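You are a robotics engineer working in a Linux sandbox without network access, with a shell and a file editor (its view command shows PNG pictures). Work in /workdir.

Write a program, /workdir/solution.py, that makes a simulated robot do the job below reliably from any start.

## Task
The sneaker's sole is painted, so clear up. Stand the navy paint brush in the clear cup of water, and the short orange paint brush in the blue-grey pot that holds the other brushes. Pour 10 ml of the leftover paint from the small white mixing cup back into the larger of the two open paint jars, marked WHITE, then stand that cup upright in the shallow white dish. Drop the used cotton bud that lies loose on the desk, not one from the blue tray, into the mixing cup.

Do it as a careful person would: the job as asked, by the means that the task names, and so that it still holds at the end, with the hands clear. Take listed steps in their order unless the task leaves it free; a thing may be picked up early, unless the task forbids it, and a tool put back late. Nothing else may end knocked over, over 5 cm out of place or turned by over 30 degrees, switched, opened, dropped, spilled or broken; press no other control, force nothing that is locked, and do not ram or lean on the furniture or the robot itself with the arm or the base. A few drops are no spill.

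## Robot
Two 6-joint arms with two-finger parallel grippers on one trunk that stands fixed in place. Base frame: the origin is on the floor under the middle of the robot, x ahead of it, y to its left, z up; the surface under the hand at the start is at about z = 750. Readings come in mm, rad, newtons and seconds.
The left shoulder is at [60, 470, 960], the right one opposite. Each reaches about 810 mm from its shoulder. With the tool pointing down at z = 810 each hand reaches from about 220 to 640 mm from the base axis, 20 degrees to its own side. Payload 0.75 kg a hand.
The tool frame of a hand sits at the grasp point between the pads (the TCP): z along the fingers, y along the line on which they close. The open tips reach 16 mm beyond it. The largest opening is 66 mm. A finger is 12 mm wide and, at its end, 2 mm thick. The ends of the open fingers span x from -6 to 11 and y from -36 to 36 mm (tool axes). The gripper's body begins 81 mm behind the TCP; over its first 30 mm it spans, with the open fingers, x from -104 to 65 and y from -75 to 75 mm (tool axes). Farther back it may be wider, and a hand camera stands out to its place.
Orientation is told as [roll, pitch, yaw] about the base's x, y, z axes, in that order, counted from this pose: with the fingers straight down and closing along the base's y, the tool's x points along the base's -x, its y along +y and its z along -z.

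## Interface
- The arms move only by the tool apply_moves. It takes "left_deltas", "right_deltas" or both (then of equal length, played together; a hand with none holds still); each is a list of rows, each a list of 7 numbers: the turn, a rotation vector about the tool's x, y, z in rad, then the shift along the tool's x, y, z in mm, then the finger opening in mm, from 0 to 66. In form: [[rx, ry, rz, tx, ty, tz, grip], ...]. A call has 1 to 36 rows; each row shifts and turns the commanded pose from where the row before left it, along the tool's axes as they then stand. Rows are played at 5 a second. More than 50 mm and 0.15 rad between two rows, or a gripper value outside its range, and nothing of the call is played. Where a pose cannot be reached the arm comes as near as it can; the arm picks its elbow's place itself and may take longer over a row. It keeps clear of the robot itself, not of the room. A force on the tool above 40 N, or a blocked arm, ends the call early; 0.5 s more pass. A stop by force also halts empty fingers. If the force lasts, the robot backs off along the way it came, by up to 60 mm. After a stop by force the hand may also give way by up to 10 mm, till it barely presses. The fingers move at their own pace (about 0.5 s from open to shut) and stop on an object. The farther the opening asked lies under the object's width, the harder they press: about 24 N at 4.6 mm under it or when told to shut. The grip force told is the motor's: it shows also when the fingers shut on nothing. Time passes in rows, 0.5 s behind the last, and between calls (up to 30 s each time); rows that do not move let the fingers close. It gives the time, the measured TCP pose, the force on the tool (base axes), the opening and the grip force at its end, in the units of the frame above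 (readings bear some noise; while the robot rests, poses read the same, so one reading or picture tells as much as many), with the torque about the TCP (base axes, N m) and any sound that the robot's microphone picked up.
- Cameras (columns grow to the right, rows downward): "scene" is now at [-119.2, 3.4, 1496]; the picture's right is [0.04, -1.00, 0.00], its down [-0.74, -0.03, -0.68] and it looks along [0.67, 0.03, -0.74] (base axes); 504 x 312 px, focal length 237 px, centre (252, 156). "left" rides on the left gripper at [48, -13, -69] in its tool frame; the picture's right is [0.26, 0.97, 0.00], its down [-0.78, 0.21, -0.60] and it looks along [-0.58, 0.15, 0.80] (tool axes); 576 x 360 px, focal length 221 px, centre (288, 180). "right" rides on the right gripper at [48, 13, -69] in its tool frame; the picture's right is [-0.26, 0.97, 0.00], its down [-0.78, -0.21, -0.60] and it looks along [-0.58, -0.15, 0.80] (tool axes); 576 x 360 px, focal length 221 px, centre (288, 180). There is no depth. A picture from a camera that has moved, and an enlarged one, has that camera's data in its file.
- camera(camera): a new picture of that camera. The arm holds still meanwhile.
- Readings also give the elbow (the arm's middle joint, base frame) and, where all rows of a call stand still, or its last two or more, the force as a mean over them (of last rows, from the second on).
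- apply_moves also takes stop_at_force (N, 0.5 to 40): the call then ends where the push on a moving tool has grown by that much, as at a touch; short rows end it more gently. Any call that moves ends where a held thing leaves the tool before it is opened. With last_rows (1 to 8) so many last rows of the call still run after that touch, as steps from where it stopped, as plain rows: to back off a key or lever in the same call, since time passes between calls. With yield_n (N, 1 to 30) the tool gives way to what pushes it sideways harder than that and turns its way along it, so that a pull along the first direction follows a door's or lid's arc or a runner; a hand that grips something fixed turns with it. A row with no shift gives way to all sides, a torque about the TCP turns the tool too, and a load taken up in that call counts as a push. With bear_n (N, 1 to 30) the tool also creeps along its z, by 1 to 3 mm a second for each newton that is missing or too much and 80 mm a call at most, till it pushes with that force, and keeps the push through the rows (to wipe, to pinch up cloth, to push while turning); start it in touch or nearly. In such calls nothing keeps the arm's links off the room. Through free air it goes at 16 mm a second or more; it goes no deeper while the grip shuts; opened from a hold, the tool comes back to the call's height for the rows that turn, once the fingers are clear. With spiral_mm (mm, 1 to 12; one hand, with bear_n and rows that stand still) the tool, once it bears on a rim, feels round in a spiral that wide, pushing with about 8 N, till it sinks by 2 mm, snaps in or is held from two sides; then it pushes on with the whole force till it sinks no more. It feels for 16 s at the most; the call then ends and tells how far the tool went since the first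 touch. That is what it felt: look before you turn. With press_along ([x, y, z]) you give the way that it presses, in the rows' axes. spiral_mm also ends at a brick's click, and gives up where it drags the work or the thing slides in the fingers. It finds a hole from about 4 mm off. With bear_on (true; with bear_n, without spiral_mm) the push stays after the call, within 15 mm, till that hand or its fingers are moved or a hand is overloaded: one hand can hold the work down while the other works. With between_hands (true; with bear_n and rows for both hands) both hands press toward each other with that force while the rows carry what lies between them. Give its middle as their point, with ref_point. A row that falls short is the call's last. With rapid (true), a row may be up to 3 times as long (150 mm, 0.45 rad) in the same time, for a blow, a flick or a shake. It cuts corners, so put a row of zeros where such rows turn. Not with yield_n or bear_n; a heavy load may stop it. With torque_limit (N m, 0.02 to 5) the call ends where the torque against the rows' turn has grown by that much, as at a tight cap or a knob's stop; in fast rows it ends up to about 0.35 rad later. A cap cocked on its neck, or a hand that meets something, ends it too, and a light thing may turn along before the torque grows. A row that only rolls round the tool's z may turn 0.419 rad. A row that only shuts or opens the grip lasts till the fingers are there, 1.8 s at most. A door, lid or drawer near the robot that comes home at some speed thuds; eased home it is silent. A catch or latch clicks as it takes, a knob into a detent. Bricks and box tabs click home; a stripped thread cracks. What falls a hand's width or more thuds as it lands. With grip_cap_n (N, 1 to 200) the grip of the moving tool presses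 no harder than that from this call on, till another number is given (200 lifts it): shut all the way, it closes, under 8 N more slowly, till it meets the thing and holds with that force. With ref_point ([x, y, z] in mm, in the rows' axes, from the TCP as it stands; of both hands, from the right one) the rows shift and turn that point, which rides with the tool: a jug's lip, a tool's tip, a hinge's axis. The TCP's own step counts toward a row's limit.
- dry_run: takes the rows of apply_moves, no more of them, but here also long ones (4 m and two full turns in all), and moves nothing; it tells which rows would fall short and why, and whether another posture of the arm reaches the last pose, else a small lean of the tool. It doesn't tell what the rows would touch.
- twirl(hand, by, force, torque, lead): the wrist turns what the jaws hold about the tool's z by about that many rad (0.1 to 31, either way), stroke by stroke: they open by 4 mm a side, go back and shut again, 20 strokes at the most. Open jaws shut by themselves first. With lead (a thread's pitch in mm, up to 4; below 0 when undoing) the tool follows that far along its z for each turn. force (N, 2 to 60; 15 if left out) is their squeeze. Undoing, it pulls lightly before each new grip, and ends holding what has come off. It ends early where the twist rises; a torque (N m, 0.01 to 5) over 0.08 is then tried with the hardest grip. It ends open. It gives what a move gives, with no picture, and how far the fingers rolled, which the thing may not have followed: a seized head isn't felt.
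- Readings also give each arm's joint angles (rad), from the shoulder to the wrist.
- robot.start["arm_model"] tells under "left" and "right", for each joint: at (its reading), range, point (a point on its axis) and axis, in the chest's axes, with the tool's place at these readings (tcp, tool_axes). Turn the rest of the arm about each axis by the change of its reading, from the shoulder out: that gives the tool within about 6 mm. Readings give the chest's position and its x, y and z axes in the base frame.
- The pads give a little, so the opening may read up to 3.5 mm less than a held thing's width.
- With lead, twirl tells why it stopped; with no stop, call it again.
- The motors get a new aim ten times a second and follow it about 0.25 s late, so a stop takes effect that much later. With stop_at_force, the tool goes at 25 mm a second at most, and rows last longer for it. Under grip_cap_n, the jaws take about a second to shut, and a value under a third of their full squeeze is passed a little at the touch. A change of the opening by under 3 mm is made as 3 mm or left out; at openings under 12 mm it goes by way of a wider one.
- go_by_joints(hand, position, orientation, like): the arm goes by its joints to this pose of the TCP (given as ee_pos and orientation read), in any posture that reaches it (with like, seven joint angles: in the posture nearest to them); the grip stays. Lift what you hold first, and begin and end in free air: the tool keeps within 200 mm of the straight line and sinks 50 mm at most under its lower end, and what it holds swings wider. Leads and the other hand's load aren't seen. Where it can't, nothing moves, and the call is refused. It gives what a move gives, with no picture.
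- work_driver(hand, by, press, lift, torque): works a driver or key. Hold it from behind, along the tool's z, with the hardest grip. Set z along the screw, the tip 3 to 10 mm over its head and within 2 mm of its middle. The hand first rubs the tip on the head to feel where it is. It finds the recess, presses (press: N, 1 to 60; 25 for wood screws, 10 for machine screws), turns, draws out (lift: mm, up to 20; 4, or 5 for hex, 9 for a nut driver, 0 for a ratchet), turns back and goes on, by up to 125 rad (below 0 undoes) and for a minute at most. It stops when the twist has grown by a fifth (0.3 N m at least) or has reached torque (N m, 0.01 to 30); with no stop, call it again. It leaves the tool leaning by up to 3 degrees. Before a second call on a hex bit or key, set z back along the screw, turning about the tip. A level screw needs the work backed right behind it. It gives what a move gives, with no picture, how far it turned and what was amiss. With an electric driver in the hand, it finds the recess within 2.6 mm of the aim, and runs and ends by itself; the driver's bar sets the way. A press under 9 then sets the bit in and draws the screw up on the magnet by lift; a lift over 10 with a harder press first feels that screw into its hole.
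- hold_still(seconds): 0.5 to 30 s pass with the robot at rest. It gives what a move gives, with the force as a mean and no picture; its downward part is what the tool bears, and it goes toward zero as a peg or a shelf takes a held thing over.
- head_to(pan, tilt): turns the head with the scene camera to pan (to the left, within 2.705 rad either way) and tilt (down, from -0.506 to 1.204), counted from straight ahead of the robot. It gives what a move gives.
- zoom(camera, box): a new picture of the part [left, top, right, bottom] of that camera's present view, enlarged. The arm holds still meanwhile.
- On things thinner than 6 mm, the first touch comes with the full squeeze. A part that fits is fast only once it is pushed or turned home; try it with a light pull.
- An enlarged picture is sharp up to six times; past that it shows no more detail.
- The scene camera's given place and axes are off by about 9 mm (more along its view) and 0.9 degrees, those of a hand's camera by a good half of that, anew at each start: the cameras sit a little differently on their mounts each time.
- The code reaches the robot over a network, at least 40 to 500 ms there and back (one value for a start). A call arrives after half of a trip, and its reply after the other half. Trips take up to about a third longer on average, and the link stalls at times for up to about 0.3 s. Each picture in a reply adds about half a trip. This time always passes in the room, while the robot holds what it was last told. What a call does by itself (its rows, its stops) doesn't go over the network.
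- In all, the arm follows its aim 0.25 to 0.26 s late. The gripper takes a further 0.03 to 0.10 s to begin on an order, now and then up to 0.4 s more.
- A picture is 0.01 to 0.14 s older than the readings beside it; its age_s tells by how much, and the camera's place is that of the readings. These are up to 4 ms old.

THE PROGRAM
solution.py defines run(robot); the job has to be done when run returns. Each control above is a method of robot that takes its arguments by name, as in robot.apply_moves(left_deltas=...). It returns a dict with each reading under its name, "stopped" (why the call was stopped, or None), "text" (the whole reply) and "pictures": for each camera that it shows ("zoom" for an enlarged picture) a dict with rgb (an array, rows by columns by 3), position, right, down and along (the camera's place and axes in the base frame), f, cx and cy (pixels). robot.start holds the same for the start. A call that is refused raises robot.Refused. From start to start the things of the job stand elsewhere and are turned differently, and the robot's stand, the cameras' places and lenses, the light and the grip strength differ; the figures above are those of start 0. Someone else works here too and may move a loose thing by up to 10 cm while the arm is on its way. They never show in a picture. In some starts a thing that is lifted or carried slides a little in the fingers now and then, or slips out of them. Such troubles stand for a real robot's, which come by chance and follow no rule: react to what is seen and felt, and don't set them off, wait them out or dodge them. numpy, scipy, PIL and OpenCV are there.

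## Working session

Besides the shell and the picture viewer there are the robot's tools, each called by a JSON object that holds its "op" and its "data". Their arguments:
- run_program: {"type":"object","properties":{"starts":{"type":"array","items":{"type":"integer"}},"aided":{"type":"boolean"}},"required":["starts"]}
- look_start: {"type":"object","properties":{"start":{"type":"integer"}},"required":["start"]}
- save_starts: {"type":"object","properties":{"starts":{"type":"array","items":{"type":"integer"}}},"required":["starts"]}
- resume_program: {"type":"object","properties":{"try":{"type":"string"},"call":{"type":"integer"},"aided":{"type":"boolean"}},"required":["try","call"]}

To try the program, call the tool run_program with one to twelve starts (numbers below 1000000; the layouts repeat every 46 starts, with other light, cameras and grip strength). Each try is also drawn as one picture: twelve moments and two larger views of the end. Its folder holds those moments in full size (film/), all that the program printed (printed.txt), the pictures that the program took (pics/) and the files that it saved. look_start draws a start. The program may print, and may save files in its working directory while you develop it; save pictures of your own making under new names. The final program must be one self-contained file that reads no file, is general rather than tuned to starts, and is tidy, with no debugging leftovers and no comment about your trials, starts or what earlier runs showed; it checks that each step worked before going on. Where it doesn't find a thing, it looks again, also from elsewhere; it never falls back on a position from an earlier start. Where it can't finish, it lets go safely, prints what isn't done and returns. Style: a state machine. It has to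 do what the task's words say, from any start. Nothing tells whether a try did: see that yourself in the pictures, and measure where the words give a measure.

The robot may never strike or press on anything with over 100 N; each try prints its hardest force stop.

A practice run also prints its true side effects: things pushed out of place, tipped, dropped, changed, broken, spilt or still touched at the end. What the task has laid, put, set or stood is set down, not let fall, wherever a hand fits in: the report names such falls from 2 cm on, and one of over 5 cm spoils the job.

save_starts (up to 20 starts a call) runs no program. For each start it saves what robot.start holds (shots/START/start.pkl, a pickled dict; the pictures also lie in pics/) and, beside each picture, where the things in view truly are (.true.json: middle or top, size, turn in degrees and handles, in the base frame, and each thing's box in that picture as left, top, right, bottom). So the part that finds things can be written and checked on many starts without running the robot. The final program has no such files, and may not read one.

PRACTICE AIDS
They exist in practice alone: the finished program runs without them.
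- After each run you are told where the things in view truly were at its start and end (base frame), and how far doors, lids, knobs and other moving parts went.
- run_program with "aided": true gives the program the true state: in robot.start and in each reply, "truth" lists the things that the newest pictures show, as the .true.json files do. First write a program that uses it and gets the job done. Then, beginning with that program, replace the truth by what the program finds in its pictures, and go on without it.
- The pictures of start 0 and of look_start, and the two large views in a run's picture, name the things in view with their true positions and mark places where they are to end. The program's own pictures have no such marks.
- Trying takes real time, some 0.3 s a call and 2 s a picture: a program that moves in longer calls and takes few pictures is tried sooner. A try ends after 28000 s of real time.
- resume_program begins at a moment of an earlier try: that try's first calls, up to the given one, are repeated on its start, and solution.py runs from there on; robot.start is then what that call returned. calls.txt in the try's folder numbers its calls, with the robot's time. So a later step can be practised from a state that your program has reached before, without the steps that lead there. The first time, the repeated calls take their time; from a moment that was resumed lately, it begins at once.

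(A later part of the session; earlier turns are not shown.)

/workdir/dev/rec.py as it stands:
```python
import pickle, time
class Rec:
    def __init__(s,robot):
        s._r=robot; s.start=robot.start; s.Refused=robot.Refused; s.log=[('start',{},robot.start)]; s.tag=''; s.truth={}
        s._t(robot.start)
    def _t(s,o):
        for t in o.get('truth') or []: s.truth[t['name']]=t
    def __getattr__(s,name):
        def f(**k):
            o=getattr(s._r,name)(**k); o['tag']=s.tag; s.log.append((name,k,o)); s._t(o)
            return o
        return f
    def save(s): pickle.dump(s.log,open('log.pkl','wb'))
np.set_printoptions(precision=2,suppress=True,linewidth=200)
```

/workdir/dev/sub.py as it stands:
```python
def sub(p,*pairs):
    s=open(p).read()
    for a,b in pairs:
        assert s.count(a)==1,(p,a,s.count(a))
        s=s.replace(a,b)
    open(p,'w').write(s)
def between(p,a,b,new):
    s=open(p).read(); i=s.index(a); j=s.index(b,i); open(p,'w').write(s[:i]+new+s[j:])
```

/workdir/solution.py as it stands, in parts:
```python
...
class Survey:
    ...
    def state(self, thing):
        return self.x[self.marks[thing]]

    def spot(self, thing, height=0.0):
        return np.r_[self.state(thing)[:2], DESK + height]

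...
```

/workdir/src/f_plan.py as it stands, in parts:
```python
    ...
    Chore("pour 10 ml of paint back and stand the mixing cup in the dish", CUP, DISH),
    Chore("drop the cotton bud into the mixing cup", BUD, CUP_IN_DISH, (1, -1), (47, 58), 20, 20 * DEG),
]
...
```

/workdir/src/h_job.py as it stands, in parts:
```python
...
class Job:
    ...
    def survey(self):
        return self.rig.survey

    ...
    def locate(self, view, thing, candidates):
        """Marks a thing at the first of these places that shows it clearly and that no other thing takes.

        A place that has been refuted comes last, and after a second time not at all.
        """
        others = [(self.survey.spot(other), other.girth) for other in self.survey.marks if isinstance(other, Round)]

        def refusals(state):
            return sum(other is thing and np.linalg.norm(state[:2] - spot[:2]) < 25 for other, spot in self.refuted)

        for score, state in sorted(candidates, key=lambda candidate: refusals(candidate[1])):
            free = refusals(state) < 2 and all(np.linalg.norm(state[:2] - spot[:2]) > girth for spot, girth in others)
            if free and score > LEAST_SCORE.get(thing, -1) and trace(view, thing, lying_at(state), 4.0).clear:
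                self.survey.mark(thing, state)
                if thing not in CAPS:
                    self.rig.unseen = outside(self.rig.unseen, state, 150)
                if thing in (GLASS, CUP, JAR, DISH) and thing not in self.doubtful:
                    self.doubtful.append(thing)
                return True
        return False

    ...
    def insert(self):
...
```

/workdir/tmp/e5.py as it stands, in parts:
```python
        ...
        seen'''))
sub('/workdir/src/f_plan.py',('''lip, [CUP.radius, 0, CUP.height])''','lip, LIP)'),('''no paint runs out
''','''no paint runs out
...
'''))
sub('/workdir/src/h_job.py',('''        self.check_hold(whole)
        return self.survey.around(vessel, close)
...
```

```bash
cd /workdir && cat src/e_rig.py && cat mk && ls dev && cat dev/j1.py dev/j2.py dev/j3.py
```

```text
# ---------------------------------------------------------------------------- seeing and moving among the things

PARKED = {hand: frame(tool_axes(0), [300, 470 * side, 1050]) for hand, side in SIDE.items()}
NO_LOAD = np.zeros((0, 4))
PLATFORM_EDGE, PLATFORM_TOP = 182.0, 832.0   # of the slab that the arms stand on; it overhangs the desk
PLATFORM = np.array([[PLATFORM_EDGE - 1e5, 0, 1e5, 0, PLATFORM_TOP],   # as a huge cylinder, and the arms' feet on it
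                     *([x, y, 100, 0, z] for x, y, z in map(shoulder, SIDE))])


def hand_balls(hand, opening):
    """Balls (x, y, z, radius) that cover a gripper in its tool frame; the first four are the fingers' ends."""
    half, side = opening / 2, SIDE[hand]
    fingers = [(2, way * (half + y), z, r) for y, z, r in ((1, 11, 6), (3, 0, 8), (7, -17, 13), (12, -40, 19),
                                                           (14, -65, 22)) for way in (1, -1)]
    rail = [(x, y, -92, 15) for x in (-12, 12) for y in (-61, -41, 41, 61)]
    case = [(0, 15, -103, 30), (0, -15, -103, 30), (50, -13 * side, -75, 15), (38, -13 * side, -100, 20),
            (-86, 0, -116, 34), (-50, 0, -118, 27), (0, 0, -135, 42), (0, 0, -170, 38)]
    return np.array(fingers + rail + case, float)


def rod(start, end, radius):
    """A row of balls."""
    points = np.linspace(start, end, int(np.linalg.norm(np.subtract(end, start)) / 14) + 2)
    return np.column_stack([points, np.full(len(points), radius)])


ANY_BRUSHES = np.vstack([rod(30 * way + 100 * UP, 72 * way + 170 * UP, 12) for way in heading(COMPASS[::2])])


def body(thing, pose):
    """Balls that cover a stick or the mixing cup."""
    if isinstance(thing, Stick):
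        return rod(*place(pose, thing.axis([-thing.length / 2, thing.length / 2])), 4)
    return rod(*place(pose, [22 * UP, 30 * UP]), thing.girth)


def hull(thing):
    """Corners of a convex body round a thing, in its own frame."""
    if isinstance(thing, Stick):
        ends = thing.axis([-thing.length / 2, thing.length / 2])
        return np.vstack([ends + [0, way * thing.thick / 2, 0] for way in (1, -1)])
    return np.vstack([thing.girth * heading(COMPASS) + thing.height * UP, 0.8 * thing.girth * heading(COMPASS)])


def clutter_columns(view):
    """Upright cylinders (x, y, radius, foot, top) wherever the picture allows for something that stands."""
    tint = cv2.GaussianBlur(view.log, (0, 0), 1.5) - view.desk_colour(WORK_AREA)
    cloth = tint[..., 2] - tint[..., 1] > 0.35
    solid = ((np.ptp(tint, axis=2) > 0.3) | (tint.max(2) < -0.85)) & ~cloth
    solid = cv2.morphologyEx(solid.astype(np.uint8), cv2.MORPH_CLOSE, np.ones((3, 3)))
    solid = cv2.morphologyEx(solid, cv2.MORPH_OPEN, cv2.getStructuringElement(cv2.MORPH_ELLIPSE, (15, 15)))
    heights = np.arange(8, 110, 10)
    grids = [Grid([492, 0], DESK + height, (253, 640), 12) for height in heights]
    filled = np.array([view.flatten(solid, grid)[0] > 0 for grid in grids])
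    counts = np.maximum(np.cumprod(filled, 0).sum(0), (np.cumprod(filled[2:], 0).sum(0) + 2) * filled[2] * filled[3])
    rows, columns = np.nonzero(counts)
    return np.column_stack([grids[0].point(rows, columns)[:, :2], np.full((len(rows), 2), [8, DESK]),
                            DESK + heights[counts[rows, columns] - 1] + 2])


def unseen_columns():
    """The same over the back of the desk, where white things would go unnoticed, and taller beyond the picture."""
    x, y = combinations(np.arange(200.0, 881, 40), np.arange(-840, 841, 40))
    beyond = (x > 780) | (np.abs(y) > 670)
    columns = np.column_stack([x, y, np.full((len(x), 2), [28, DESK]), DESK + np.where(beyond, 240, 105)])
    return columns[beyond | (x > 520)]


class Rig:
    """The robot, with what it knows of its own errors and of the desk."""

    def __init__(self, robot):
        self.robot = robot
        self.arms = {hand: Arm(robot, hand) for hand in SIDE}
        self.survey = Survey()
        self.clutter, self.unseen = np.zeros((0, 5)), unseen_columns()
        self.standing = {POT: ANY_BRUSHES}   # vessel: balls round what stands in it, from its foot
        self.held = {}                       # hand: a thing and its pose in the tool frame
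        self.shunned = []                    # tool poses at which something went wrong
        self.wide = None

    # -------- where things are

    def tool(self, hand):
        return forward(hand, self.arms[hand].q + self.survey.offsets(hand))

    def joints(self, hand, pose):
        """The readings at which the tool truly has this pose."""
        return inverse(hand, pose) - self.survey.offsets(hand)

    def load(self, hand):
        return body(*self.held[hand]) if hand in self.held else NO_LOAD

    def holds_cup(self, hand):
        return hand in self.held and self.held[hand][0] is CUP

    def obstacles(self, ignore=()):
        """Upright cylinders round everything on the desk."""
        parts = [PLATFORM, self.clutter, self.unseen]
        for thing in self.survey.marks:
            if thing in ignore:
                continue
            spot = self.survey.spot(thing)
            if isinstance(thing, Round):
                parts.append([[*spot[:2], thing.girth, DESK, DESK + thing.height]])
                balls = self.standing.get(thing, NO_LOAD) + np.r_[spot, 0]
            else:
                balls = body(thing, lying_at(self.survey.state(thing)))
            parts.append(np.column_stack([balls[:, [0, 1, 3]], balls[:, 2] - balls[:, 3], balls[:, 2] + balls[:, 3]]))
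        return np.vstack(parts)

    def balls(self, hand, q, opening):
        """Balls round the hand and the forearm at these readings."""
        tool, _, points = chain(hand, q + self.survey.offsets(hand))
        own = hand_balls(hand, opening)
        forearm = np.column_stack([np.linspace(points[3], points[2], 5), np.full(5, 42)])
        return tool, np.vstack([np.column_stack([place(tool, own[:, :3]), own[:, 3]]), forearm])

    def clearance(self, hand, q, obstacles, opening=None, load=NO_LOAD):
        """Least distance of the arm and its load from the obstacles and, but for the fingers, from the desk."""
        tool, balls = self.balls(hand, q, self.arms[hand].grip if opening is None else opening)
        above_desk = (balls[10:, 2] - balls[10:, 3]).min() - DESK
        balls = np.vstack([balls, np.column_stack([place(tool, load[:, :3]), load[:, 3]])])
        return min(above_desk, distance_to(balls, obstacles))

    def crowding(self, hand, path, obstacles, opening, load=NO_LOAD):
        """A cost for how near the arm comes to the obstacles; infinite if too near."""
        least = np.inf
        for q in path:
            least = min(least, self.clearance(hand, q, obstacles, opening, load))
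            if least < 3:
                return np.inf
        return 5 * max(0, 1 - least / 28) ** 2

    def easiest(self, hand, costs, poses, surcharge):
        """Cost and index of the best of some options, each a row of tool poses; (inf, None) if none will do.

        To an option's own cost come those for nearing the joints' ends or a shunned pose, for a
        stretched elbow, at which friction reads as a large force, and `surcharge(index, joints)`.
        """
        paths = self.joints(hand, poses)
        room = joint_room(paths).min(1)
        costs = costs + 2 * np.clip(1 - room / 0.35, 0, 1) ** 2 + 20 * np.clip(0.95 - paths[..., 2].min(1), 0, 1) ** 2
        for pose in self.shunned:
            apart = np.linalg.norm(poses[..., :3, :] - pose[:3], axis=-2) @ [1.5, 1.5, 1.5, 1 / 100]
            costs += 5 * np.clip(1 - apart.min(1) / 2, 0, 1)
        costs[(room < 0.02) | (np.abs(np.diff(paths, axis=1)).max((1, 2), initial=0) > 1.5)] = np.inf
        best, patience = (np.inf, None), 200
        for index in np.argsort(costs):
            if costs[index] >= best[0] or patience == 0:
                break
            total = costs[index] + surcharge(index, paths[index])
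            patience -= best[1] is not None
            if total < best[0]:
                best = (total, index)
        return best

    # -------- moving

    def straight(self, hand, start, end):
        distance, angle = gap(start, end)
        shares = np.linspace(0, 1, int(max(distance / 15, angle / 0.08)) + 2)
        return [self.joints(hand, pose) for pose in between(start, end, shares)]

    def leg(self, hand, start, end, level):
        """The joint path between two poses: straight for the tool if that is kept `level` or does not turn."""
        if level or gap(start, end)[1] < 0.01:
            return np.array(self.straight(hand, start, end))
        first, last = self.joints(hand, start), self.joints(hand, end)
        return np.linspace(first, last, int(np.abs(last - first).max() / 0.07) + 2)

    def raised(self, hand, pose, height):
        """The pose lifted to that height, and drawn toward the shoulder as far as the reach demands."""
        inward = unit((shoulder(hand) - pose[:3, 3]) * [1, 1, 0])
        for back in range(0, 240, 15):
            lifted = shifted(pose, UP * max(height - pose[2, 3], 0) + inward * back)
            if self.joints(hand, lifted)[2] > JOINT_LOW[2]:
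                return lifted
        return pose

    def detours(self, start, goal, level):
        """A spread of poses round the way from start to goal; `level` ones are only turned about the vertical."""
        chance = np.random.default_rng(len(self.shunned))
        for pose in between(start, goal, chance.random(150)):
            turn = chance.normal(size=3) * (1.5 * UP if level else 0.5)
            yield frame(rot(turn) @ pose[:3, :3], pose[:3, 3] + 70 * (chance.normal(size=3) + UP))

    def route(self, hand, goal, level=False):
        """A short joint path to the goal that keeps well clear of everything, by A* over a few stops."""
        start, obstacles, load = self.tool(hand), self.obstacles(), self.load(hand)

        def room(q):
            tool = forward(hand, q + self.survey.offsets(hand))
            lowest = min([place(tool, TIP * [0, 0, 1])[2], *(place(tool, load[:, :3])[:, 2] - load[:, 3])])
            return min(self.clearance(hand, q, obstacles, load=load), lowest - DESK), tool[:3, 3]

        ends = [room(self.joints(hand, pose)) for pose in (start, goal)]
        least = min(0.0, *(joint_room(self.joints(hand, pose)) for pose in (start, goal))) - 0.05

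        def toll(path):
            """What a path costs for being tight; near a tight end it may be as tight as that end."""
            if joint_room(path).min() < least or np.abs(np.diff(path, axis=0)).max() > 0.45:
                return np.inf
            worst = 0.0
            for free, spot in map(room, path):
                wanted = min(30, *(there - 3 + 0.15 * np.linalg.norm(spot - end) for there, end in ends))
                worst = max(worst, (wanted - free) / max(wanted, 12))
                if worst > 0.7:
                    return np.inf
            return 8 * worst

        stops = [start, goal] + [self.raised(hand, pose, height) for pose in (start, goal)
                                 for height in (850, 900, 960, 1030, 1120) if height > pose[2, 3] + 15]
        stops += itertools.islice((pose for pose in self.detours(start, goal, level) if joint_room(
            self.joints(hand, pose)) > 0.05 and room(self.joints(hand, pose))[0] > 30), 40)
        joints = self.joints(hand, np.array(stops))
        apart = np.linalg.norm(joints[:, None] - joints, axis=2) + 0.15
        queue, ways = [(0.0, 0.0, 0, 0, True)], {}
        while queue and 1 not in ways:
            estimate, cost, stop, before, checked = heapq.heappop(queue)
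            if stop in ways or cost == np.inf:
                continue
            path = self.leg(hand, stops[before], stops[stop], level)
            if checked:
                ways[stop] = [*ways.get(before, []), *path]
                for other in range(len(stops)):
                    further = cost + apart[stop, other]
                    heapq.heappush(queue, (further + apart[other, 1], further, other, stop, False))
            else:
                extra = toll(path)
                heapq.heappush(queue, (estimate + extra, cost + extra, stop, before, True))
        if 1 not in ways:
            self.shunned.append(goal)
            raise Trouble(f"no clear way for the {hand} arm")
        return ways[1]

    def travel(self, hand, goal, within=None):
        """Moves round what is in the way, with the other arm parked and a held cup kept upright."""
        self.park(next(other for other in SIDE if other != hand))
        self.drive(hand, goal, within)

    def drive(self, hand, goal, within=None):
        arm, level = self.arms[hand], self.holds_cup(hand)
        path = self.route(hand, goal, level)
        arm.follow(paced(hand, path, 16 if level else 32))
        if within:
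            arm.settle(path[-1], within)

    def slide(self, hand, goal, step=12, within=None):
        """Moves in a straight line."""
        arm, path = self.arms[hand], self.straight(hand, self.tool(hand), goal)
        arm.follow(paced(hand, path, step))
        if within:
            arm.settle(path[-1], within)

    def is_parked(self, hand):
        return gap(self.arms[hand].pose, PARKED[hand])[0] < 60

    def park(self, hand):
        if self.is_parked(hand):
            return
        goal = forward(hand, inverse(hand, PARKED[hand]) + self.survey.offsets(hand))
        if self.holds_cup(hand):
            self.drive(hand, frame(self.held[hand][1][:3, :3].T, goal[:3, 3]))
        else:
            self.drive(hand, goal)
            self.arms[hand].go_afresh(PARKED[hand])

    # -------- looking

    def enlarged(self, camera, view, points, most=6.0):
        """A new picture of the part of `view` that holds these points."""
        pixels, size = view.project(points)[0], np.array(view.rgb.shape[1::-1], float)
        half = size / 2 * np.clip((np.ptp(pixels, axis=0) / size).max(), 1 / most, 1)
        middle = np.clip((pixels.min(0) + pixels.max(0)) / 2, half, size - half)
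        box = np.round(np.r_[middle - half, middle + half], 1).tolist()
        return View(self.robot.zoom(camera=camera, box=box)["pictures"]["zoom"])

    def head_view(self, area, height=60):
        """The head's picture of an area up to that height, pieced together from enlarged ones."""
        wide = self.wide
        pixels, size = wide.project(area.corners(height))[0], np.array(wide.rgb.shape[1::-1])
        low, high = np.maximum(pixels.min(0), 0), np.minimum(pixels.max(0), size)
        tile = size / np.clip(round(900 / wide.f), 3, 5)
        counts = np.ceil((high - low) / tile - 0.1).clip(1).astype(int)
        origin = np.clip((low + high - counts * tile) / 2, 0, np.maximum(size - counts * tile, 0)).round()
        tiles = [[self.robot.zoom(camera="scene", box=np.r_[origin + tile * [i, j], origin + tile * [i + 1, j + 1]]
                                  .round(1).tolist())["pictures"]["zoom"] for i in range(counts[0])]
                 for j in range(counts[1])]
        view = View({**tiles[0][0], "rgb": np.vstack([np.hstack([tile["rgb"] for tile in row]) for row in tiles])})
        shot = self.survey.new_shot("head", view.pose)
        view.pose = self.survey.camera(shot)[0]
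        view.hide(np.column_stack(combinations((0, PLATFORM_EDGE), (-600, 600), PLATFORM_TOP)), 0)
        for hand, arm in self.arms.items():
            for *middle, radius in self.balls(hand, arm.q, arm.grip)[1]:
                pixel, depth = view.project(middle)
                centre = pixel.clip(-2e4, 2e4).astype(int).tolist()
                cv2.circle(view.clear, centre, int(view.f * (radius + 7) / depth), 0, -1)
        return shot, view

    def hiding(self, hand, q, points):
        """The share of these points that the arm hides from the head."""
        balls, eye = self.balls(hand, q, 0)[1], self.wide.pose[:3, 3]
        passing = np.linalg.norm(np.cross(unit(points - eye)[:, None], balls[:, :3] - eye), axis=2)
        return (passing < balls[:, 3] + 7).any(1).mean()

    def picture(self, hand):
        """The arm's readings at rest and the picture of its camera."""
        self.arms[hand].rest()
        return self.arms[hand].q, View(self.robot.camera(camera=hand)["pictures"][hand])

    def mask_fingers(self, hand, view, opening):
        own = view.posed(self.survey.mount(hand))
        for side in (1, -1):
            own.hide(finger_corners(opening, side), 1.5)

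    def mask_hand(self, hand, view):
        """Masks the fingers and what they hold."""
        self.mask_fingers(hand, view, self.arms[hand].width)
        if hand in self.held:
            thing, hold = self.held[hand]
            view.posed(self.survey.mount(hand)).hide(place(hold, hull(thing)), 2)

    def mask_things(self, view):
        """Masks the opaque vessels and what stands in them, whose edges can pass for a stick."""
        for thing in self.survey.marks:
            if isinstance(thing, Round) and thing is not GLASS:
                corners = np.vstack([hull(thing), self.standing.get(thing, NO_LOAD)[:, :3]])
                view.hide(self.survey.spot(thing) + corners, 4)
        return view

    def look(self, hand, target=None, detail=None, most=3.0):
        """Looks with a hand's camera, also closer at the points `detail`; a `target` in view has to show clearly."""
        q, view = self.picture(hand)
        shot = self.survey.new_shot(hand, q)
        view.pose = self.survey.camera(shot)[0]
        views = [view] if detail is None else [view, self.enlarged(hand, view, detail, most)]
        for view in views:
            self.mask_hand(hand, view)
        seen = self.survey.absorb(shot, views, self.survey.landmarks(), 7.0, target)
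        if target and seen[target].missing:
            raise Missing(target)
        return views

    def close_up(self, hand, vessel, most=3.0):
        """Looks at a vessel; gives the whole picture and an enlarged one."""
        return self.look(hand, vessel, self.survey.spot(vessel) + hull(vessel) * [1.3, 1.3, 1.1], most)

    def viewpoint(self, hand, spot, turn, tilt, distance):
        """A free pose from which the camera has this spot just above the fingertips, as near as can be
        to the one asked for; `turn` counts from the arm's own direction."""
        turns, tilts, extras = combinations(np.arange(-120, 121, 15) * DEG, np.arange(-30, 46, 5) * DEG,
                                            range(0, 200, 15))
        sight = unit(np.array([-0.28, 0.075 * SIDE[hand], 1.0]))
        poses = frame(tool_axes(bearing(spot - shoulder(hand)) + turns, tilts), spot,
                      camera_mount(hand)[:3, 3] + np.outer(distance + extras, sight))
        obstacles, load = self.obstacles(), self.load(hand)
        costs = np.abs(turns - turn) + 2 * np.abs(tilts - tilt) + extras / 60
        index = self.easiest(hand, costs, poses[:, None],
                             lambda _, path: 4 * self.crowding(hand, path, obstacles, OPEN, load))[1]
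        if index is None:
            raise Trouble(f"the {hand} arm has no view of {spot.round()}")
        return poses[index]

    def calibrate(self, hand, spot):
        """Finds an arm's errors from pictures of the things round this spot."""
        pictures = []
        for views in (((0, 0, 300), (70, -15, 290), (0, -30, 280), (-70, -10, 290)), ((35, 10, 360), (-35, -20, 360))):
            for turn, tilt, distance in views:
                self.travel(hand, self.viewpoint(hand, spot, turn * DEG, tilt * DEG, distance))
                pictures.append(self.picture(hand))
            self.survey.take_tips(hand, [view for _, view in pictures])
            self.survey.solve()
            for _, view in pictures:
                self.mask_fingers(hand, view, OPEN)
            for first in range(len(pictures)):
                trial, matches = self.survey.fork(), []
                for count, (q, view) in enumerate(pictures[first:] + pictures[:first]):
                    shot = trial.new_shot(hand, q)
                    view.pose = trial.camera(shot)[0]
                    trial.align(shot, view, (9, 4, 2.5)[min(count, 2)] * DEG)
                    matches += [seen.clear for seen in trial.absorb(shot, [view], trial.landmarks()).values()
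                                if seen.shown > 0.5]
                if sum(matches) >= max(9, 0.7 * len(matches)):
                    self.survey = trial
                    return
        raise Trouble(f"the {hand} camera's pictures do not fit the head's")


def outside(cylinders, middle, radius):
    """The cylinders that stand farther than this from a point."""
    return cylinders[np.linalg.norm(cylinders[:, :2] - middle[:2], axis=1) > radius]


def distance_to(balls, cylinders):
    """The least distance between balls and upright cylinders, 50 at the most; below zero where they overlap."""
    low, high = (balls[:, :2] - balls[:, 3:]).min(0) - 50, (balls[:, :2] + balls[:, 3:]).max(0) + 50
    middles, radii = cylinders[:, :2], cylinders[:, 2:3]
    near = cylinders[((middles + radii > low) & (middles - radii < high)).all(1)]
    if not len(near):
        return 50.0
    x, y, z, radius = balls.T[:, :, None]
    aside = np.hypot(x - near[:, 0], y - near[:, 1]) - near[:, 2]
    above = np.maximum(z - near[:, 4], near[:, 3] - z)
    apart = np.hypot(np.maximum(aside, 0), np.maximum(above, 0)) + np.minimum(np.maximum(aside, above), 0)
    return min(50.0, (apart - radius).min())


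#!/bin/bash
cd /workdir; cat src/[a-h]_*.py "$@" > solution.py
base0.py
e1.py
e2.py
e3.py
fake.py
gt.py
j1.py
j2.py
j3.py
kin0.py
lay.py
off.py
p1.py
p2.py
p3.py
rec.py
replay.py
s1.py
side.py
sub.py
vz.py
x1.py


LOG=open('dbg.txt','w')
def dbg(*a): print(*a,file=LOG,flush=True)
TN={'mixing cup':'mixing cup','cup in the dish':'mixing cup','white paint jar':'white paint jar','white dish':'white paint dish','cup of water':'rinsing cup','brush pot':'brush pot','navy brush':'navy paint brush','orange brush':'short orange paint brush','cotton bud':'cotton bud'}
def sn(t): return t.name.split()[-1 if t in(CUP,JAR,DISH,GLASS,POT,BUD) else 0] if t is not CUP_IN_DISH else 'cupd'
def wrap(cls,name,after=None):
    f=getattr(cls,name)
    def g(self,*a,**k):
        R=REC[0]; old=R.tag; R.tag=(old+'/' if old else '')+name+(':'+sn(JOB[0].chores[0].thing) if not old and JOB[0].chores else '')
        if not old and name!='choose': dbg('== %s t=%.0f call %d'%(R.tag,max(e[2].get('clock',0) for e in R.log[-30:]),len(R.log)),*[getattr(x,'name',x) for x in a])
        try:
            o=f(self,*a,**k)
            if after: after(self,o,*a,**k)
            return o
        except Exception as e:
            if not old: dbg('   !!',repr(e)[:300])
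            raise
        finally: R.tag=old
    g.__name__=name; setattr(cls,name,g)
REC=[None]; JOB=[None]
def note(**k): REC[0].log[-1][2].setdefault('note',{}).update(k)
def snapshot(rig): S=rig.survey; return dict(marks={t.name:S.state(t).copy() for t in S.marks},held={h:(t.name,H) for h,(t,H) in rig.held.items()},tools={h:rig.tool(h) for h in SIDE},mounts={h:S.mount(h) for h in SIDE},widths={h:a.width for h,a in rig.arms.items()},standing={v.name:b for v,b in rig.standing.items()})
_abs=Survey.absorb
def absorb(S,shot,V,things,reach=4.,target=None):
    p0=S.camera(shot)[0]; s0=S.state(target).copy() if target else None; seen=_abs(S,shot,V,things,reach,target); rig=JOB[0].rig
    if 'look' in REC[0].tag.split('/')[-1:] and shot.hand!='head':
        P=[e for e in REC[0].log if e[2].get('pictures')][-len(V):]
        for e,v in zip(P,V): e[2]['note']=dict(snapshot(rig),pose=v.pose,clear=np.packbits(v.clear))
        dbg('   look',shot.hand[0],'%.0fmm'%gap(p0,V[0].pose)[0],' '.join('%s%s %.2f/%.1f'%('*'*(t is target),sn(t),s.quality,s.shown) for t,s in seen.items() if t is target or s.shown>.3 and not s.clear),'+%d'%sum(s.clear for t,s in seen.items() if t is not target),(S.state(target)-s0)[:2].round(1) if target else '')
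    return seen
Survey.absorb=absorb
def a_head(rig,o,*a,**k): note(**snapshot(rig),pose=o[1].pose,mosaic=dict(rgb=o[1].rgb,f=o[1].f,centre=o[1].centre),clear=np.packbits(o[1].clear))
def a_pic(rig,o,hand): note(**snapshot(rig),pose=rig.tool(hand)@rig.survey.mount(hand))
def a_over(job,o):
    S=job.survey; T=REC[0].truth
    dbg('   '+' '.join('%s %s'%(sn(t),(S.state(t)[:2]-(T[TN[t.name]]['centre'][:2] if T.get(TN.get(t.name)) else 0)).round().astype(int) if t in S.marks else 'MISSING') for t in job.on_desk if t not in CAPS or t not in S.marks))
_fit=fit_hold
def fit_hold(views,thing,hold):
    c,h=_fit(views,thing,hold); D=h@np.linalg.inv(hold); a=JOB[0].rig.arms[JOB[0].grasp.hand]; dbg('   hold%d %.2f'%(len(views),c),(rotvec(D[:3,:3])/DEG).round(1),D[:3,3].round(1),'width',a.width,'tilt %.1f'%(np.arccos((JOB[0].rig.tool(a.hand)@h)[2,2])/DEG) if thing is CUP else '',*([('true',(place(np.linalg.inv(JOB[0].rig.tool(a.hand)),REC[0].truth[TN[thing.name]]['centre'])-place(hold,[0,0,22.6 if thing is CUP else thing.level])).round().tolist())] if REC[0].truth else [])); return c,h
_ls=leaning_sticks
def leaning_sticks(*a):
    F=_ls(*a); dbg('   sticks',' '.join('%.2f%s'%(c,b[-1,:3].round()) for c,b in F)); return F
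_ph=paint_height
def paint_height(V,ves):
    o=_ph(V,ves); dbg('   level',sn(ves),'[ 0 %.1f ]'%o); return o
_fb=find_bud
def find_bud(v,a):
    F=_fb(v,a); dbg('   buds',' '.join('%.2f%s'%(c,s[:2].round()) for c,s in F)); return F
_vol=Round.volume
def vol(s,a,b): o=_vol(s,a,b); dbg('   DOSE %.1f'%o); return o
Round.volume=vol
_rt=Rig.route
def route(s,*a):
    t=time.process_time(); o=_rt(s,*a); t=time.process_time()-t
    if t>2: dbg('   route %.1fs'%t,len(o))
    return o
Rig.route=route
def a_watch(job,v,ves,th): s=trace(v,ves,lying_at(job.survey.state(ves)),5.); dbg('   watch %.2f/%.1f/%.1f'%(s.quality,s.shown,s.shift))
def a_choose(job,o):
    g=job.grasp
    if getattr(o,'__name__','')=='pick': dbg('   grasp',g.hand,'relay' if job.relaying else '','tilt %.0f bank %.0f skew %.0f'%(-np.degrees(np.arcsin(g.tool[2,0])),np.degrees(np.arcsin(g.tool[2,1])),np.degrees(np.arctan((g.opening-AJAR)/10))),g.end)
def toez(arm): return min(place(JOB[0].rig.tool(arm.hand),[[x,y*(arm.width/2+2),16] for x in(-5.5,8.3) for y in(-1,1)])[:,2])-DESK
def a_shut(arm,o,opening=0,**k):
    if opening==0 and k.get('grip_cap_n')!=6: dbg('   shut: width',arm.width,'force',arm.force,'toe z %.1f'%(min(place(JOB[0].rig.tool(arm.hand),[[x,y,16] for x in(-5.5,8.3) for y in(-2,2)])[:,2])-DESK))
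for n in 'wake look_over calibrate search inspect_pot choose pick insert verify_stick verify_cup examine stop pour stand_cup lay_down recover give_up watch'.split(): wrap(Job,n,{'look_over':a_over,'choose':a_choose,'watch':a_watch,'pour':lambda j,o:dbg('   tilts',np.array(j.tilts)/DEG)}.get(n))
wrap(Rig,'look'); wrap(Rig,'head_view',a_head); wrap(Rig,'picture',a_pic); wrap(Arm,'set_grip',a_shut); wrap(Arm,'touch_down',lambda arm,o:dbg('   touch %.1f'%toez(arm)))
_t=Rec._t
def t2(s,o):
    job=JOB[0]
    for t in o.get('truth') or []:
        old=s.truth.get(t['name']); held=[TN[x.name] for x,_ in job.rig.held.values()] if job else []
        if old and t['name'] not in held and t['name'] in TN.values() and np.linalg.norm(np.subtract(old['centre'],t['centre']))>8 and 'clock' in o or old and 'clock' not in o and t['name'] not in held and t['name'] in TN.values() and np.linalg.norm(np.subtract(old['centre'],t['centre']))>8:
            dbg('   MOVED',len(s.log),t['name'],old['centre'],t['centre'],'t',o.get('clock'))
    _t(s,o)
Rec._t=t2
def run(robot):
    r=REC[0]=Rec(robot); job=JOB[0]=Job(r)
    try: job.run()
    finally: r.save()

TRIES=3
_watch=Job.watch; CNT=[0,0]
def watch(job,vessel,thing):
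    v=_watch(job,vessel,thing); CNT[0]+=1
    if thing is NAVY and job.way_out and CNT[0]<5:
        job.rig.arms[job.grasp.hand].set_grip(30); job.rig.arms[job.grasp.hand].rest(1); job.way_out=job.grasp.hand,shifted(job.rig.tool(job.grasp.hand),-55*job.rig.tool(job.grasp.hand)[:3,2]); job.leave(); job.rig.arms[job.grasp.hand].set_grip(0); CNT[0]=9
        raise Trouble('forced slip')
    return v
Job.watch=watch
_sg=Arm.set_grip
def sg(arm,opening,**k):
    _sg(arm,opening,**k)
    if k.get('grip_cap_n')==200 and not CNT[1]: CNT[1]=1; raise Trouble('forced stop while closing')
Arm.set_grip=sg
_ins,_lay=Job.insert,Job.lay_down
def fail(f):
    def g(job):
        if job.chore.thing is ORANGE: raise Trouble('forced failure')
        return f(job)
    return g
Job.insert,Job.lay_down=fail(_ins),fail(_lay)


_watch=Job.watch; CNT=[0,0]
def watch(job,vessel,thing):
    v=_watch(job,vessel,thing); CNT[0]+=1
    if thing is NAVY and job.way_out and CNT[0]<5:
        job.rig.arms[job.grasp.hand].set_grip(30); job.rig.arms[job.grasp.hand].rest(1); job.way_out=job.grasp.hand,shifted(job.rig.tool(job.grasp.hand),-55*job.rig.tool(job.grasp.hand)[:3,2]); job.leave(); job.rig.arms[job.grasp.hand].set_grip(0); CNT[0]=9
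        raise Trouble('forced slip')
    return v
Job.watch=watch
```

```bash
cd /workdir && cat > tmp/ed1.py <<'EOF'
import sys; sys.path.insert(0,'dev')
from sub import sub
sub('src/h_job.py',
("""        others = [(self.survey.spot(other), other.girth) for other in self.survey.marks if isinstance(other, Round)]
""","""        others = [(self.survey.spot(other), 0.8 * other.girth) for other in self.survey.marks
                  if isinstance(other, Round)]
"""),
("""            free = refusals(state) < 2 and all(np.linalg.norm(state[:2] - spot[:2]) > girth for spot, girth in others)
""","""            free = refusals(state) < 2 and all(np.linalg.norm(state[:2] - spot[:2]) > foot for spot, foot in others)
"""))
sub('src/f_plan.py',("(1, -1), (47, 58), 20","(1, -1), (47, 58, 65), 20"))
EOF
./py tmp/ed1.py; ./mk; ./py tmp/lint.py; awk 'length>120' solution.py; ls runs | tail -30; cat src/b_arm.py
```

```text
once: []
unused top: []
attr never read []
undefined set()
036_start53
036_start55
037_start100
037_start102
037_start103
037_start145
037_start193
037_start92
037_start93
037_start94
037_start95
037_start96
037_start97
037_start98
038_start101
038_start147
038_start193
038_start94
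038_start95
038_start97
039_start38
039_start39
039_start40
039_start41
039_start42
039_start43
039_start44
039_start45
040_start38
040_start39
# ---------------------------------------------------------------------------- motion

OPEN = 66.0
FOLDED = 2.2   # an elbow angle from which on the arm is so stiff that any touch shows as a force
FRICTION_LAG = DEG * np.array([[-0.25, -0.65, -0.45, -0.2, -0.2, -0.2],   # reading minus command, rising
                               [0.25, 1.5, 0.5, 0.2, 0.2, 0.2]])          # the same, falling
LEARNING = np.array([0.3, 0.8, 0.5, 0.3, 0.3, 0.3])                       # share of a new lag that is taken over


class Arm:
    """Drives one arm to wanted joint readings, leading each joint by what its friction takes."""

    def __init__(self, robot, hand):
        self.robot, self.hand = robot, hand
        self.grip = OPEN
        self.lag = FRICTION_LAG.copy()
        self.falling = np.zeros(6, int)
        self.take(robot.start)
        self.aim = self.pose

    def take(self, reply):
        hand = self.hand
        axes = Rotation.from_euler("xyz", reply[hand + "_orientation"]).as_matrix() @ rot_y(np.pi)
        self.pose = frame(axes, reply[hand + "_ee_pos"])
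        self.q = inverse(hand, self.pose)
        self.force = np.array(reply[hand + "_contact_force"])
        self.width = reply[hand + "_grip_width"]

    def rest(self, seconds=0.5):
        self.take(self.robot.hold_still(seconds=seconds))

    def go_afresh(self, pose):
        """Goes to a pose that is given outright, after which the commanded pose is known exactly."""
        angles = Rotation.from_matrix(pose[:3, :3] @ rot_y(np.pi)).as_euler("xyz")
        self.take(self.robot.go_by_joints(hand=self.hand, position=pose[:3, 3].tolist(), orientation=angles.tolist(),
                                          like=np.insert(inverse(self.hand, pose), 2, 0).tolist()))
        self.aim = pose

    def send(self, rows, **options):
        reply = self.robot.apply_moves(**{self.hand + "_deltas": rows}, **options)
        self.take(reply)
        if reply["stopped"]:
            self.aim = self.pose
            raise Trouble(f"the {self.hand} arm was stopped: {reply['stopped']}")
        if "out of reach" in reply["text"]:
            self.go_afresh(self.pose)
            raise Trouble(f"the {self.hand} arm fell short of a pose")

    def play(self, aims, **options):
        """Sends the commanded poses as rows."""
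        rows = []
        for aim in aims:
            distance, angle = gap(self.aim, aim)
            count = int(max(distance / 48, angle / 0.145)) + 1
            for pose in between(self.aim, aim, np.arange(1, count + 1) / count):
                step = np.linalg.inv(self.aim) @ pose
                rows.append([*map(float, rotvec(step[:3, :3])), *map(float, step[:3, 3]), float(self.grip)])
                self.aim = pose
        for first in range(0, len(rows), 36):
            self.send(rows[first:first + 36], **options)

    def follow(self, path, slack=0.25 * DEG):
        """Moves through the joint readings in `path`, a row for each; no joint turns back for less than `slack`."""
        command, expected = inverse(self.hand, self.aim), self.q.copy()
        lag, joints, driven, aims = self.lag.copy(), np.arange(6), np.zeros(6, bool), []
        short = np.abs(np.array(path) - self.q).max(0) < 3 * DEG
        lag[self.falling[short], joints[short]] = self.trailing()[short]
        for q in path:
            falling = q < expected
            moves = np.abs(q - expected) > np.where(falling == self.falling, 0.1 * DEG, slack)
            self.falling[moves], expected[moves] = falling[moves], q[moves]
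            command[moves] = (q - lag[self.falling, joints])[moves]
            driven |= moves
            aims.append(forward(self.hand, command))
        self.play(aims)
        self.lag[self.falling, joints] += driven * LEARNING * (self.trailing() - self.lag[self.falling, joints])

    def trailing(self):
        """Each joint's reading less its command, as far as friction and weight can account for it."""
        usual = FRICTION_LAG[self.falling, range(6)]
        return np.clip(self.q - inverse(self.hand, self.aim), usual - 1.5 * DEG, usual + 1.5 * DEG)

    def settle(self, q, within):
        for _ in range(3):
            distance, angle = gap(self.pose, forward(self.hand, q))
            if distance < within and angle < within * 0.5 * DEG:
                return
            self.follow([q])

    def set_grip(self, opening, **options):
        self.grip = opening
        self.play([self.aim] * 3, **options)

    def touch_down(self):
        """Sinks in small steps till the desk holds the hand up, then takes the pressure off without lifting."""
        friction, pressed = max(self.force[2], 4), 0.0
        for _ in range(14):
            height = self.pose[2, 3]
            self.play([shifted(self.aim, -2 * UP)])
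            sunk = height - self.pose[2, 3]
            pressed = max(pressed + 2 - sunk, 0)
            if pressed > 6.5 and self.force[2] < friction + 2 and self.q[2] > FOLDED:
                self.aim = shifted(self.aim, pressed * UP)   # the robot has kept its command clear of its own body
                break
            if sunk < 0.5 and (self.force[2] > friction + 4.5 or pressed > 6.5):
                return self.play([shifted(self.aim, pressed * UP)])
        raise Trouble(f"the {self.hand} hand does not meet the desk")

    def pinch(self):
        """Shuts the fingers on a stick on the desk: gently at first, and easing off for as long as their tips drag."""
        height = self.pose[2, 3]
        self.set_grip(0, grip_cap_n=6)
        for _ in range(4):
            if self.width < 9 or self.pose[2, 3] > height + 0.6:
                break
            self.play([shifted(self.aim, 1.2 * UP)] * 3)
        self.set_grip(0, grip_cap_n=200)


def paced(hand, path, step):
    """Resamples a joint path into rows of at most `step` mm that start and end gently."""
    path = np.array(path)
    poses = [forward(hand, q) for q in path]
    lengths = [max(d, 300 * a, 1e-6) for d, a in itertools.starmap(gap, itertools.pairwise(poses))]
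    reach = np.r_[0, np.cumsum(lengths)]
    count = int(reach[-1] / step) + (3 if reach[-1] > step / 2 else 1)
    speed = np.minimum(1, np.minimum(np.arange(1, count + 1), np.arange(count, 0, -1)) / 2.5)
    stops = np.cumsum(speed) / speed.sum() * reach[-1]
    return np.stack([np.interp(stops, reach, joint) for joint in path.T], 1)
```

```bash
cd /workdir && cat src/c_vision.py | head -150
```

```text
# ---------------------------------------------------------------------------- the things

@dataclass(frozen=True)
class Round:
    """A thing that is known by a level circle: a bright rim `band` wide, or a dark disc if that is 0."""
    name: str
    radius: float
    level: float
    band: float
    colour: str
    girth: float
    height: float
    bore: tuple = ()   # heights and inner radii, from the floor to the rim

    def inner_radius(self, height):
        return np.interp(height, *zip(*self.bore))

    def volume(self, low, high):
        """The ml that fit in between two heights."""
        return np.pi * (self.inner_radius(np.linspace(low, high, 20)) ** 2).mean() * (high - low) / 1000

    def outline(self):
        """Points on the circle, the direction across it and the width of the band there."""
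        across = heading(np.arange(32) * np.pi / 16)
        return self.radius * across + self.level * UP, across, np.full(32, self.band)


@dataclass(frozen=True)
class Stick:
    """A long thing lying along its own x, known by its shaft from `tail` to `neck`."""
    name: str
    length: float
    tail: float
    neck: float
    thick: float
    colour: str

    @property
    def level(self):
        return self.thick / 2

    def axis(self, along):
        return np.multiply.outer(along, AHEAD) + self.level * UP

    def widths(self, along):
        if self.colour == "white":
            return np.where(np.abs(along) > 25, self.thick, 2.6)
        share = (along - self.tail) / (self.neck - self.tail)
        return np.interp(share, [0, 0.4, 0.75, 1], [3.6, 6.0, self.thick, 6.0])

    def outline(self):
        """Points along the shaft and, unless it is as pale as the desk, at its ends, where the band's width is 0."""
        along, ends = np.linspace(self.tail + 5, self.neck - 5, 24), 4 * (self.colour != "white")
        points = self.axis(np.r_[along, [self.tail] * ends, [self.neck] * ends]) - 0.5 * UP
        across = np.array([[0.0, 1, 0]] * 24 + [[-1, 0, 0]] * ends + [[1, 0, 0]] * ends)
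        return points, across, np.r_[self.widths(along), np.zeros(2 * ends)]


CUP = Round("mixing cup", 26.3, 45.3, 1.4, "white", 27, 45.3, ((2, 19.6), (21.3, 21.7), (45.3, 25.7)))
JAR = Round("white paint jar", 18.75, 42.3, 1.8, "white", 21, 42.3, ((31.3, 19.9), (31.7, 18.3), (42.3, 18.1)))
DISH = Round("white dish", 34.8, 29, 2.2, "white", 36, 29, ((7.5, 20), (29, 33.7)))
CUP_IN_DISH = Round("cup in the dish", 26.3, 52.8, 1.4, "white", 36, 52.8, ((9.5, 19.6), (28.8, 21.7), (52.8, 25.7)))
GLASS = Round("cup of water", 30.2, 59, 0, "water", 34, 85, ((5, 26), (85, 32.3)))
POT = Round("brush pot", 33.5, 100, 0, "slate", 38, 100, ((5, 31), (100, 33.5)))
CAPS = [Round(colour + " jar", 21.0, 44.2, 0, colour, 22, 45) for colour in ("yellow", "red", "green")]
NAVY = Stick("navy brush", 200, -100, 57.5, 7, "navy")
ORANGE = Stick("orange brush", 150, -75, 32.5, 7, "orange")
OTHER_BRUSH = Stick("brush in the pot", 190, -95, 45, 7, "warm")
BUD = Stick("cotton bud", 72, -35.5, 35.5, 5, "white")

HAS_COLOUR = {  # tests on the logarithm of red, green and blue against the desk's
    "white": lambda r, g, b: (g > -0.6) & (abs(r - g) < 0.07) & (abs(b - g) < 0.14),
    "water": lambda r, g, b: (-1.0 < g) & (g < -0.15) & (0.04 < g - r) & (g - r < 0.4) & (abs(b - g) < 0.12),
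    "slate": lambda r, g, b: (g < -0.9) & (-0.1 < b - r) & (b - r < 0.7),
    "yellow": lambda r, g, b: (g > -0.6) & (g - b > 0.6),
    "red": lambda r, g, b: (r - g > 0.6) & (abs(g - b) < 0.4),
    "green": lambda r, g, b: (g - r > 0.35) & (g > b),
    "navy": lambda r, g, b: (g < -0.15) & (b > g),
    "orange": lambda r, g, b: (r - b > 0.8) & (r - g > 0.27 * (r - b)) & (r - g < 0.6 * (r - b)),
    "warm": lambda r, g, b: r - b > 0.4,
}
CHANNEL = {  # weights of those logarithms under which a shaft or rim stands out, or a disc is dark
    "white": (0.33, 0.34, 0.33), "water": (0.6, 0.4, 0), "slate": (0.2, 0.4, 0.4), "yellow": (0, 0, 1),
    "red": (0, 0.5, 0.5), "green": (1, 0, 0), "navy": (-0.5, -0.5, 0), "orange": (0.5, 0, -1),
    "warm": (1, 0, -1),
}


def clear_contrast(thing):
    """The step in its channel that counts as a clear edge of this thing."""
    return {"white": 0.035, "water": 0.05}.get(thing.colour, 0.15)


# ---------------------------------------------------------------------------- pictures

class View:
    """A picture with its camera's pose (right, down, along) and a mask of what is not hidden."""

    def __init__(self, picture):
        self.rgb = np.asarray(picture["rgb"])
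        self.f, self.centre = picture["f"], np.array([picture["cx"], picture["cy"]], float)
        self.pose = frame(np.column_stack([picture[k] for k in ("right", "down", "along")]), picture["position"])
        self.log = np.log(self.rgb.astype(np.float32) + 10)
        self.clear = np.ones(self.rgb.shape[:2], np.uint8)

    def posed(self, pose):
        """The same picture with the camera's pose given in another frame."""
        other = copy.copy(self)
        other.pose = pose
        return other

    def project(self, points):
        """Pixel and depth of points in the base frame."""
        local = (np.asarray(points, float) - self.pose[:3, 3]) @ self.pose[:3, :3]
        depth = np.maximum(local[..., 2], 1.0)
        return self.centre + self.f * local[..., :2] / depth[..., None], depth

    def hide(self, points, margin):
        """Masks the convex body with these corners."""
        pixels, depth = self.project(points)
        polygon = cv2.convexHull(np.clip(pixels[depth > 1], -2e4, 2e4).astype(np.int32))
        if polygon is not None:
            cv2.fillConvexPoly(self.clear, polygon, 0)
            cv2.polylines(self.clear, [polygon], True, 0, int(2 * margin * self.f / depth.max()) + 1)

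    def sees(self, points):
        pixels, depth = self.project(points)
        return (sample(self.clear, pixels, order=0, mode="constant") > 0) & (depth > 1)

    def colour(self, points):
        pixels = self.project(points)[0]
        return np.array([np.median(sample(self.log[..., k], pixels)) for k in range(3)])

    def channel(self, colour):
        return self.log @ np.float32(CHANNEL[colour])

    def flatten(self, image, grid):
        """The picture as it lies on a grid's plane, and where it is known."""
        to_camera = np.linalg.inv(self.pose) @ grid.to_base
        lens = np.array([[self.f, 0, self.centre[0] - 0.5], [0, self.f, self.centre[1] - 0.5], [0, 0, 1]])
        warp, flags = lens @ to_camera[:3], cv2.INTER_LINEAR | cv2.WARP_INVERSE_MAP
        flat = cv2.warpPerspective(image, warp, grid.size, flags=flags, borderMode=cv2.BORDER_REPLICATE)
        known = cv2.warpPerspective(self.clear, warp, grid.size, flags=cv2.WARP_INVERSE_MAP) > 0
        columns, rows = np.arange(grid.size[0]), np.arange(grid.size[1])[:, None]
        return flat, known & (warp[2, 0] * columns + warp[2, 1] * rows + warp[2, 2] > 1)

    def desk_colour(self, area):
        flat, known = self.flatten(self.log, Grid(area.middle, DESK, area.half, 4))
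        colours = flat[known] if known.sum() > 20 else self.log.reshape(-1, 3)
        order = np.argsort(colours.min(1))
```

```bash
cd /workdir && ./mk dev/rec.py dev/j1.py && tail -3 solution.py
```

```text
    r=REC[0]=Rec(robot); job=JOB[0]=Job(r)
    try: job.run()
    finally: r.save()
```

{"op": "run_program", "data": {"starts": [38,39], "aided": true}}

```text
start 38: the program ran to its end; ended at 431 s after 299 calls; force stops 0; side effects: none; picture: runs/041_start38/film.png
truly, at the start (base frame, mm): navy paint brush middle [226.0, -300.0, 753.0], turned -93.0 degrees; rinsing cup middle [465.0, -113.0, 793.0], turned -163.0 degrees; short orange paint brush middle [285.0, -106.0, 753.0], turned 27.0 degrees; brush pot middle [505.0, -275.0, 800.0], turned 180.0 degrees; mixing cup middle [233.0, 108.0, 773.0], turned -150.0 degrees; white paint jar middle [399.0, 225.0, 771.0], turned -154.0 degrees; white paint dish middle [299.0, 386.0, 764.0], turned -154.0 degrees; cotton bud middle [474.0, 40.0, 752.0], turned 69.0 degrees; yellow paint brush middle [484.0, -269.0, 837.0], turned -178.0 degrees; red paint brush middle [485.0, -282.0, 838.0], turned 179.0 degrees; wax dauber middle [492.0, -192.0, 785.0], turned 180.0 degrees; open wax tin middle [590.0, -245.0, 760.0], turned 180.0 degrees; yellow jar cap middle [484.0, 296.0, 789.0], turned -90.0 degrees; yellow paint jar middle [484.0, 296.0, 771.0], turned -90.0 degrees; folded cleaning cloth middle [555.0, 160.0, 753.0], its own corners [[617.0, 230.0, 751.0], [610.0, 230.0, 753.0], [611.0, 226.0, 754.0], [615.0, 223.0, 756.0]], 27% lying open; middle desk drawer middle [309.0, 75.0, 633.0], slid to 0.0 (shut 0.0, open 220.0)
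truly, at the end (base frame, mm): rinsing cup middle [465.0, -113.0, 793.0], turned -163.0 degrees; short orange paint brush middle [521.0, -280.0, 822.0], turned -70.0 degrees; brush pot middle [505.0, -275.0, 800.0], turned 180.0 degrees; mixing cup middle [299.0, 388.0, 780.0], turned -89.0 degrees; white paint jar middle [399.0, 225.0, 771.0], turned -154.0 degrees; white paint dish middle [299.0, 386.0, 764.0], turned -154.0 degrees; cotton bud middle [297.0, 403.0, 796.0], turned 88.0 degrees; black jar cap middle [486.0, 372.0, 789.0], turned -90.0 degrees; black paint jar middle [486.0, 372.0, 771.0], turned -90.0 degrees; yellow jar cap middle [484.0, 296.0, 789.0], turned -90.0 degrees; sponge middle [520.0, 580.0, 766.0]; yellow paint jar middle [484.0, 296.0, 771.0], turned -90.0 degrees; red jar cap middle [547.0, 316.0, 789.0], turned -90.0 degrees; kitchen scale tare button middle [504.0, -655.0, 769.0], slid to -0.0 (shut 0.0, open 2.0); small spray bottle middle [530.0, 720.0, 862.0], turned -150.0 degrees; red paint jar middle [547.0, 316.0, 771.0], turned -90.0 degrees
truly, parts that move: middle desk drawer slides from 0 (shut) to 220 (open) mm: 0 at the start, 0 to 0 on the way, 0 at the end; kitchen scale tare button slides from 0 (shut) to 2 (open) mm: -0 at the start, -0 to -0 on the way, -0 at the end; left desk drawer slides from 0 (shut) to 220 (open) mm: 0 at the start, 0 to 0 on the way, 0 at the end; right desk drawer slides from 0 (shut) to 220 (open) mm: 0 at the start, 0 to 0 on the way, 0 at the end
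by its level the jar has got 10.0 ml

start 39: the program ran to its end; ended at 534 s after 339 calls; force stops 0; side effects: none; picture: runs/041_start39/film.png
truly, at the start (base frame, mm): navy paint brush middle [299.0, -362.0, 753.0], turned 61.0 degrees; rinsing cup middle [434.0, -96.0, 793.0], turned -55.0 degrees; short orange paint brush middle [249.0, -128.0, 753.0], turned 152.0 degrees; brush pot middle [455.0, -275.0, 800.0], turned 180.0 degrees; mixing cup middle [244.0, 59.0, 773.0], turned 126.0 degrees; white paint jar middle [235.0, 150.0, 771.0], turned -160.0 degrees; white paint dish middle [383.0, 188.0, 764.0], turned 14.0 degrees; cotton bud middle [445.0, 31.0, 752.0], turned -12.0 degrees; red paint brush middle [435.0, -282.0, 838.0], turned 179.0 degrees; yellow paint brush middle [434.0, -269.0, 837.0], turned -178.0 degrees; wax dauber middle [442.0, -192.0, 785.0], turned 180.0 degrees; yellow jar cap middle [434.0, 296.0, 789.0], turned -90.0 degrees; open wax tin middle [540.0, -245.0, 760.0], turned 180.0 degrees; folded cleaning cloth middle [505.0, 160.0, 753.0], its own corners [[567.0, 230.0, 751.0], [560.0, 230.0, 753.0], [561.0, 226.0, 754.0], [565.0, 223.0, 756.0]], 27% lying open; yellow paint jar middle [434.0, 296.0, 771.0], turned -90.0 degrees; red jar cap middle [497.0, 316.0, 789.0], turned -90.0 degrees
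truly, at the end (base frame, mm): rinsing cup middle [434.0, -96.0, 793.0], turned -55.0 degrees; short orange paint brush middle [471.0, -270.0, 822.0], turned 74.0 degrees; brush pot middle [455.0, -275.0, 800.0], turned 180.0 degrees; mixing cup middle [385.0, 188.0, 780.0], turned -7.0 degrees; white paint jar middle [235.0, 150.0, 771.0], turned -160.0 degrees; white paint dish middle [383.0, 188.0, 764.0], turned 14.0 degrees; cotton bud middle [385.0, 208.0, 800.0], turned -106.0 degrees; red paint brush middle [434.0, -281.0, 837.0], turned 179.0 degrees; black jar cap middle [436.0, 372.0, 789.0], turned -90.0 degrees; yellow paint brush middle [434.0, -269.0, 837.0], turned -178.0 degrees; black paint jar middle [436.0, 372.0, 771.0], turned -90.0 degrees; yellow jar cap middle [434.0, 296.0, 789.0], turned -90.0 degrees; sponge middle [470.0, 580.0, 766.0]; yellow paint jar middle [434.0, 296.0, 771.0], turned -90.0 degrees; red jar cap middle [497.0, 316.0, 789.0], turned -90.0 degrees; kitchen scale tare button middle [454.0, -655.0, 769.0], slid to -0.0 (shut 0.0, open 2.0)
truly, parts that move: kitchen scale tare button slides from 0 (shut) to 2 (open) mm: -0 at the start, -0 to -0 on the way, -0 at the end
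trouble: the navy brush does not show where it was expected
by its level the jar has got 10.7 ml
```

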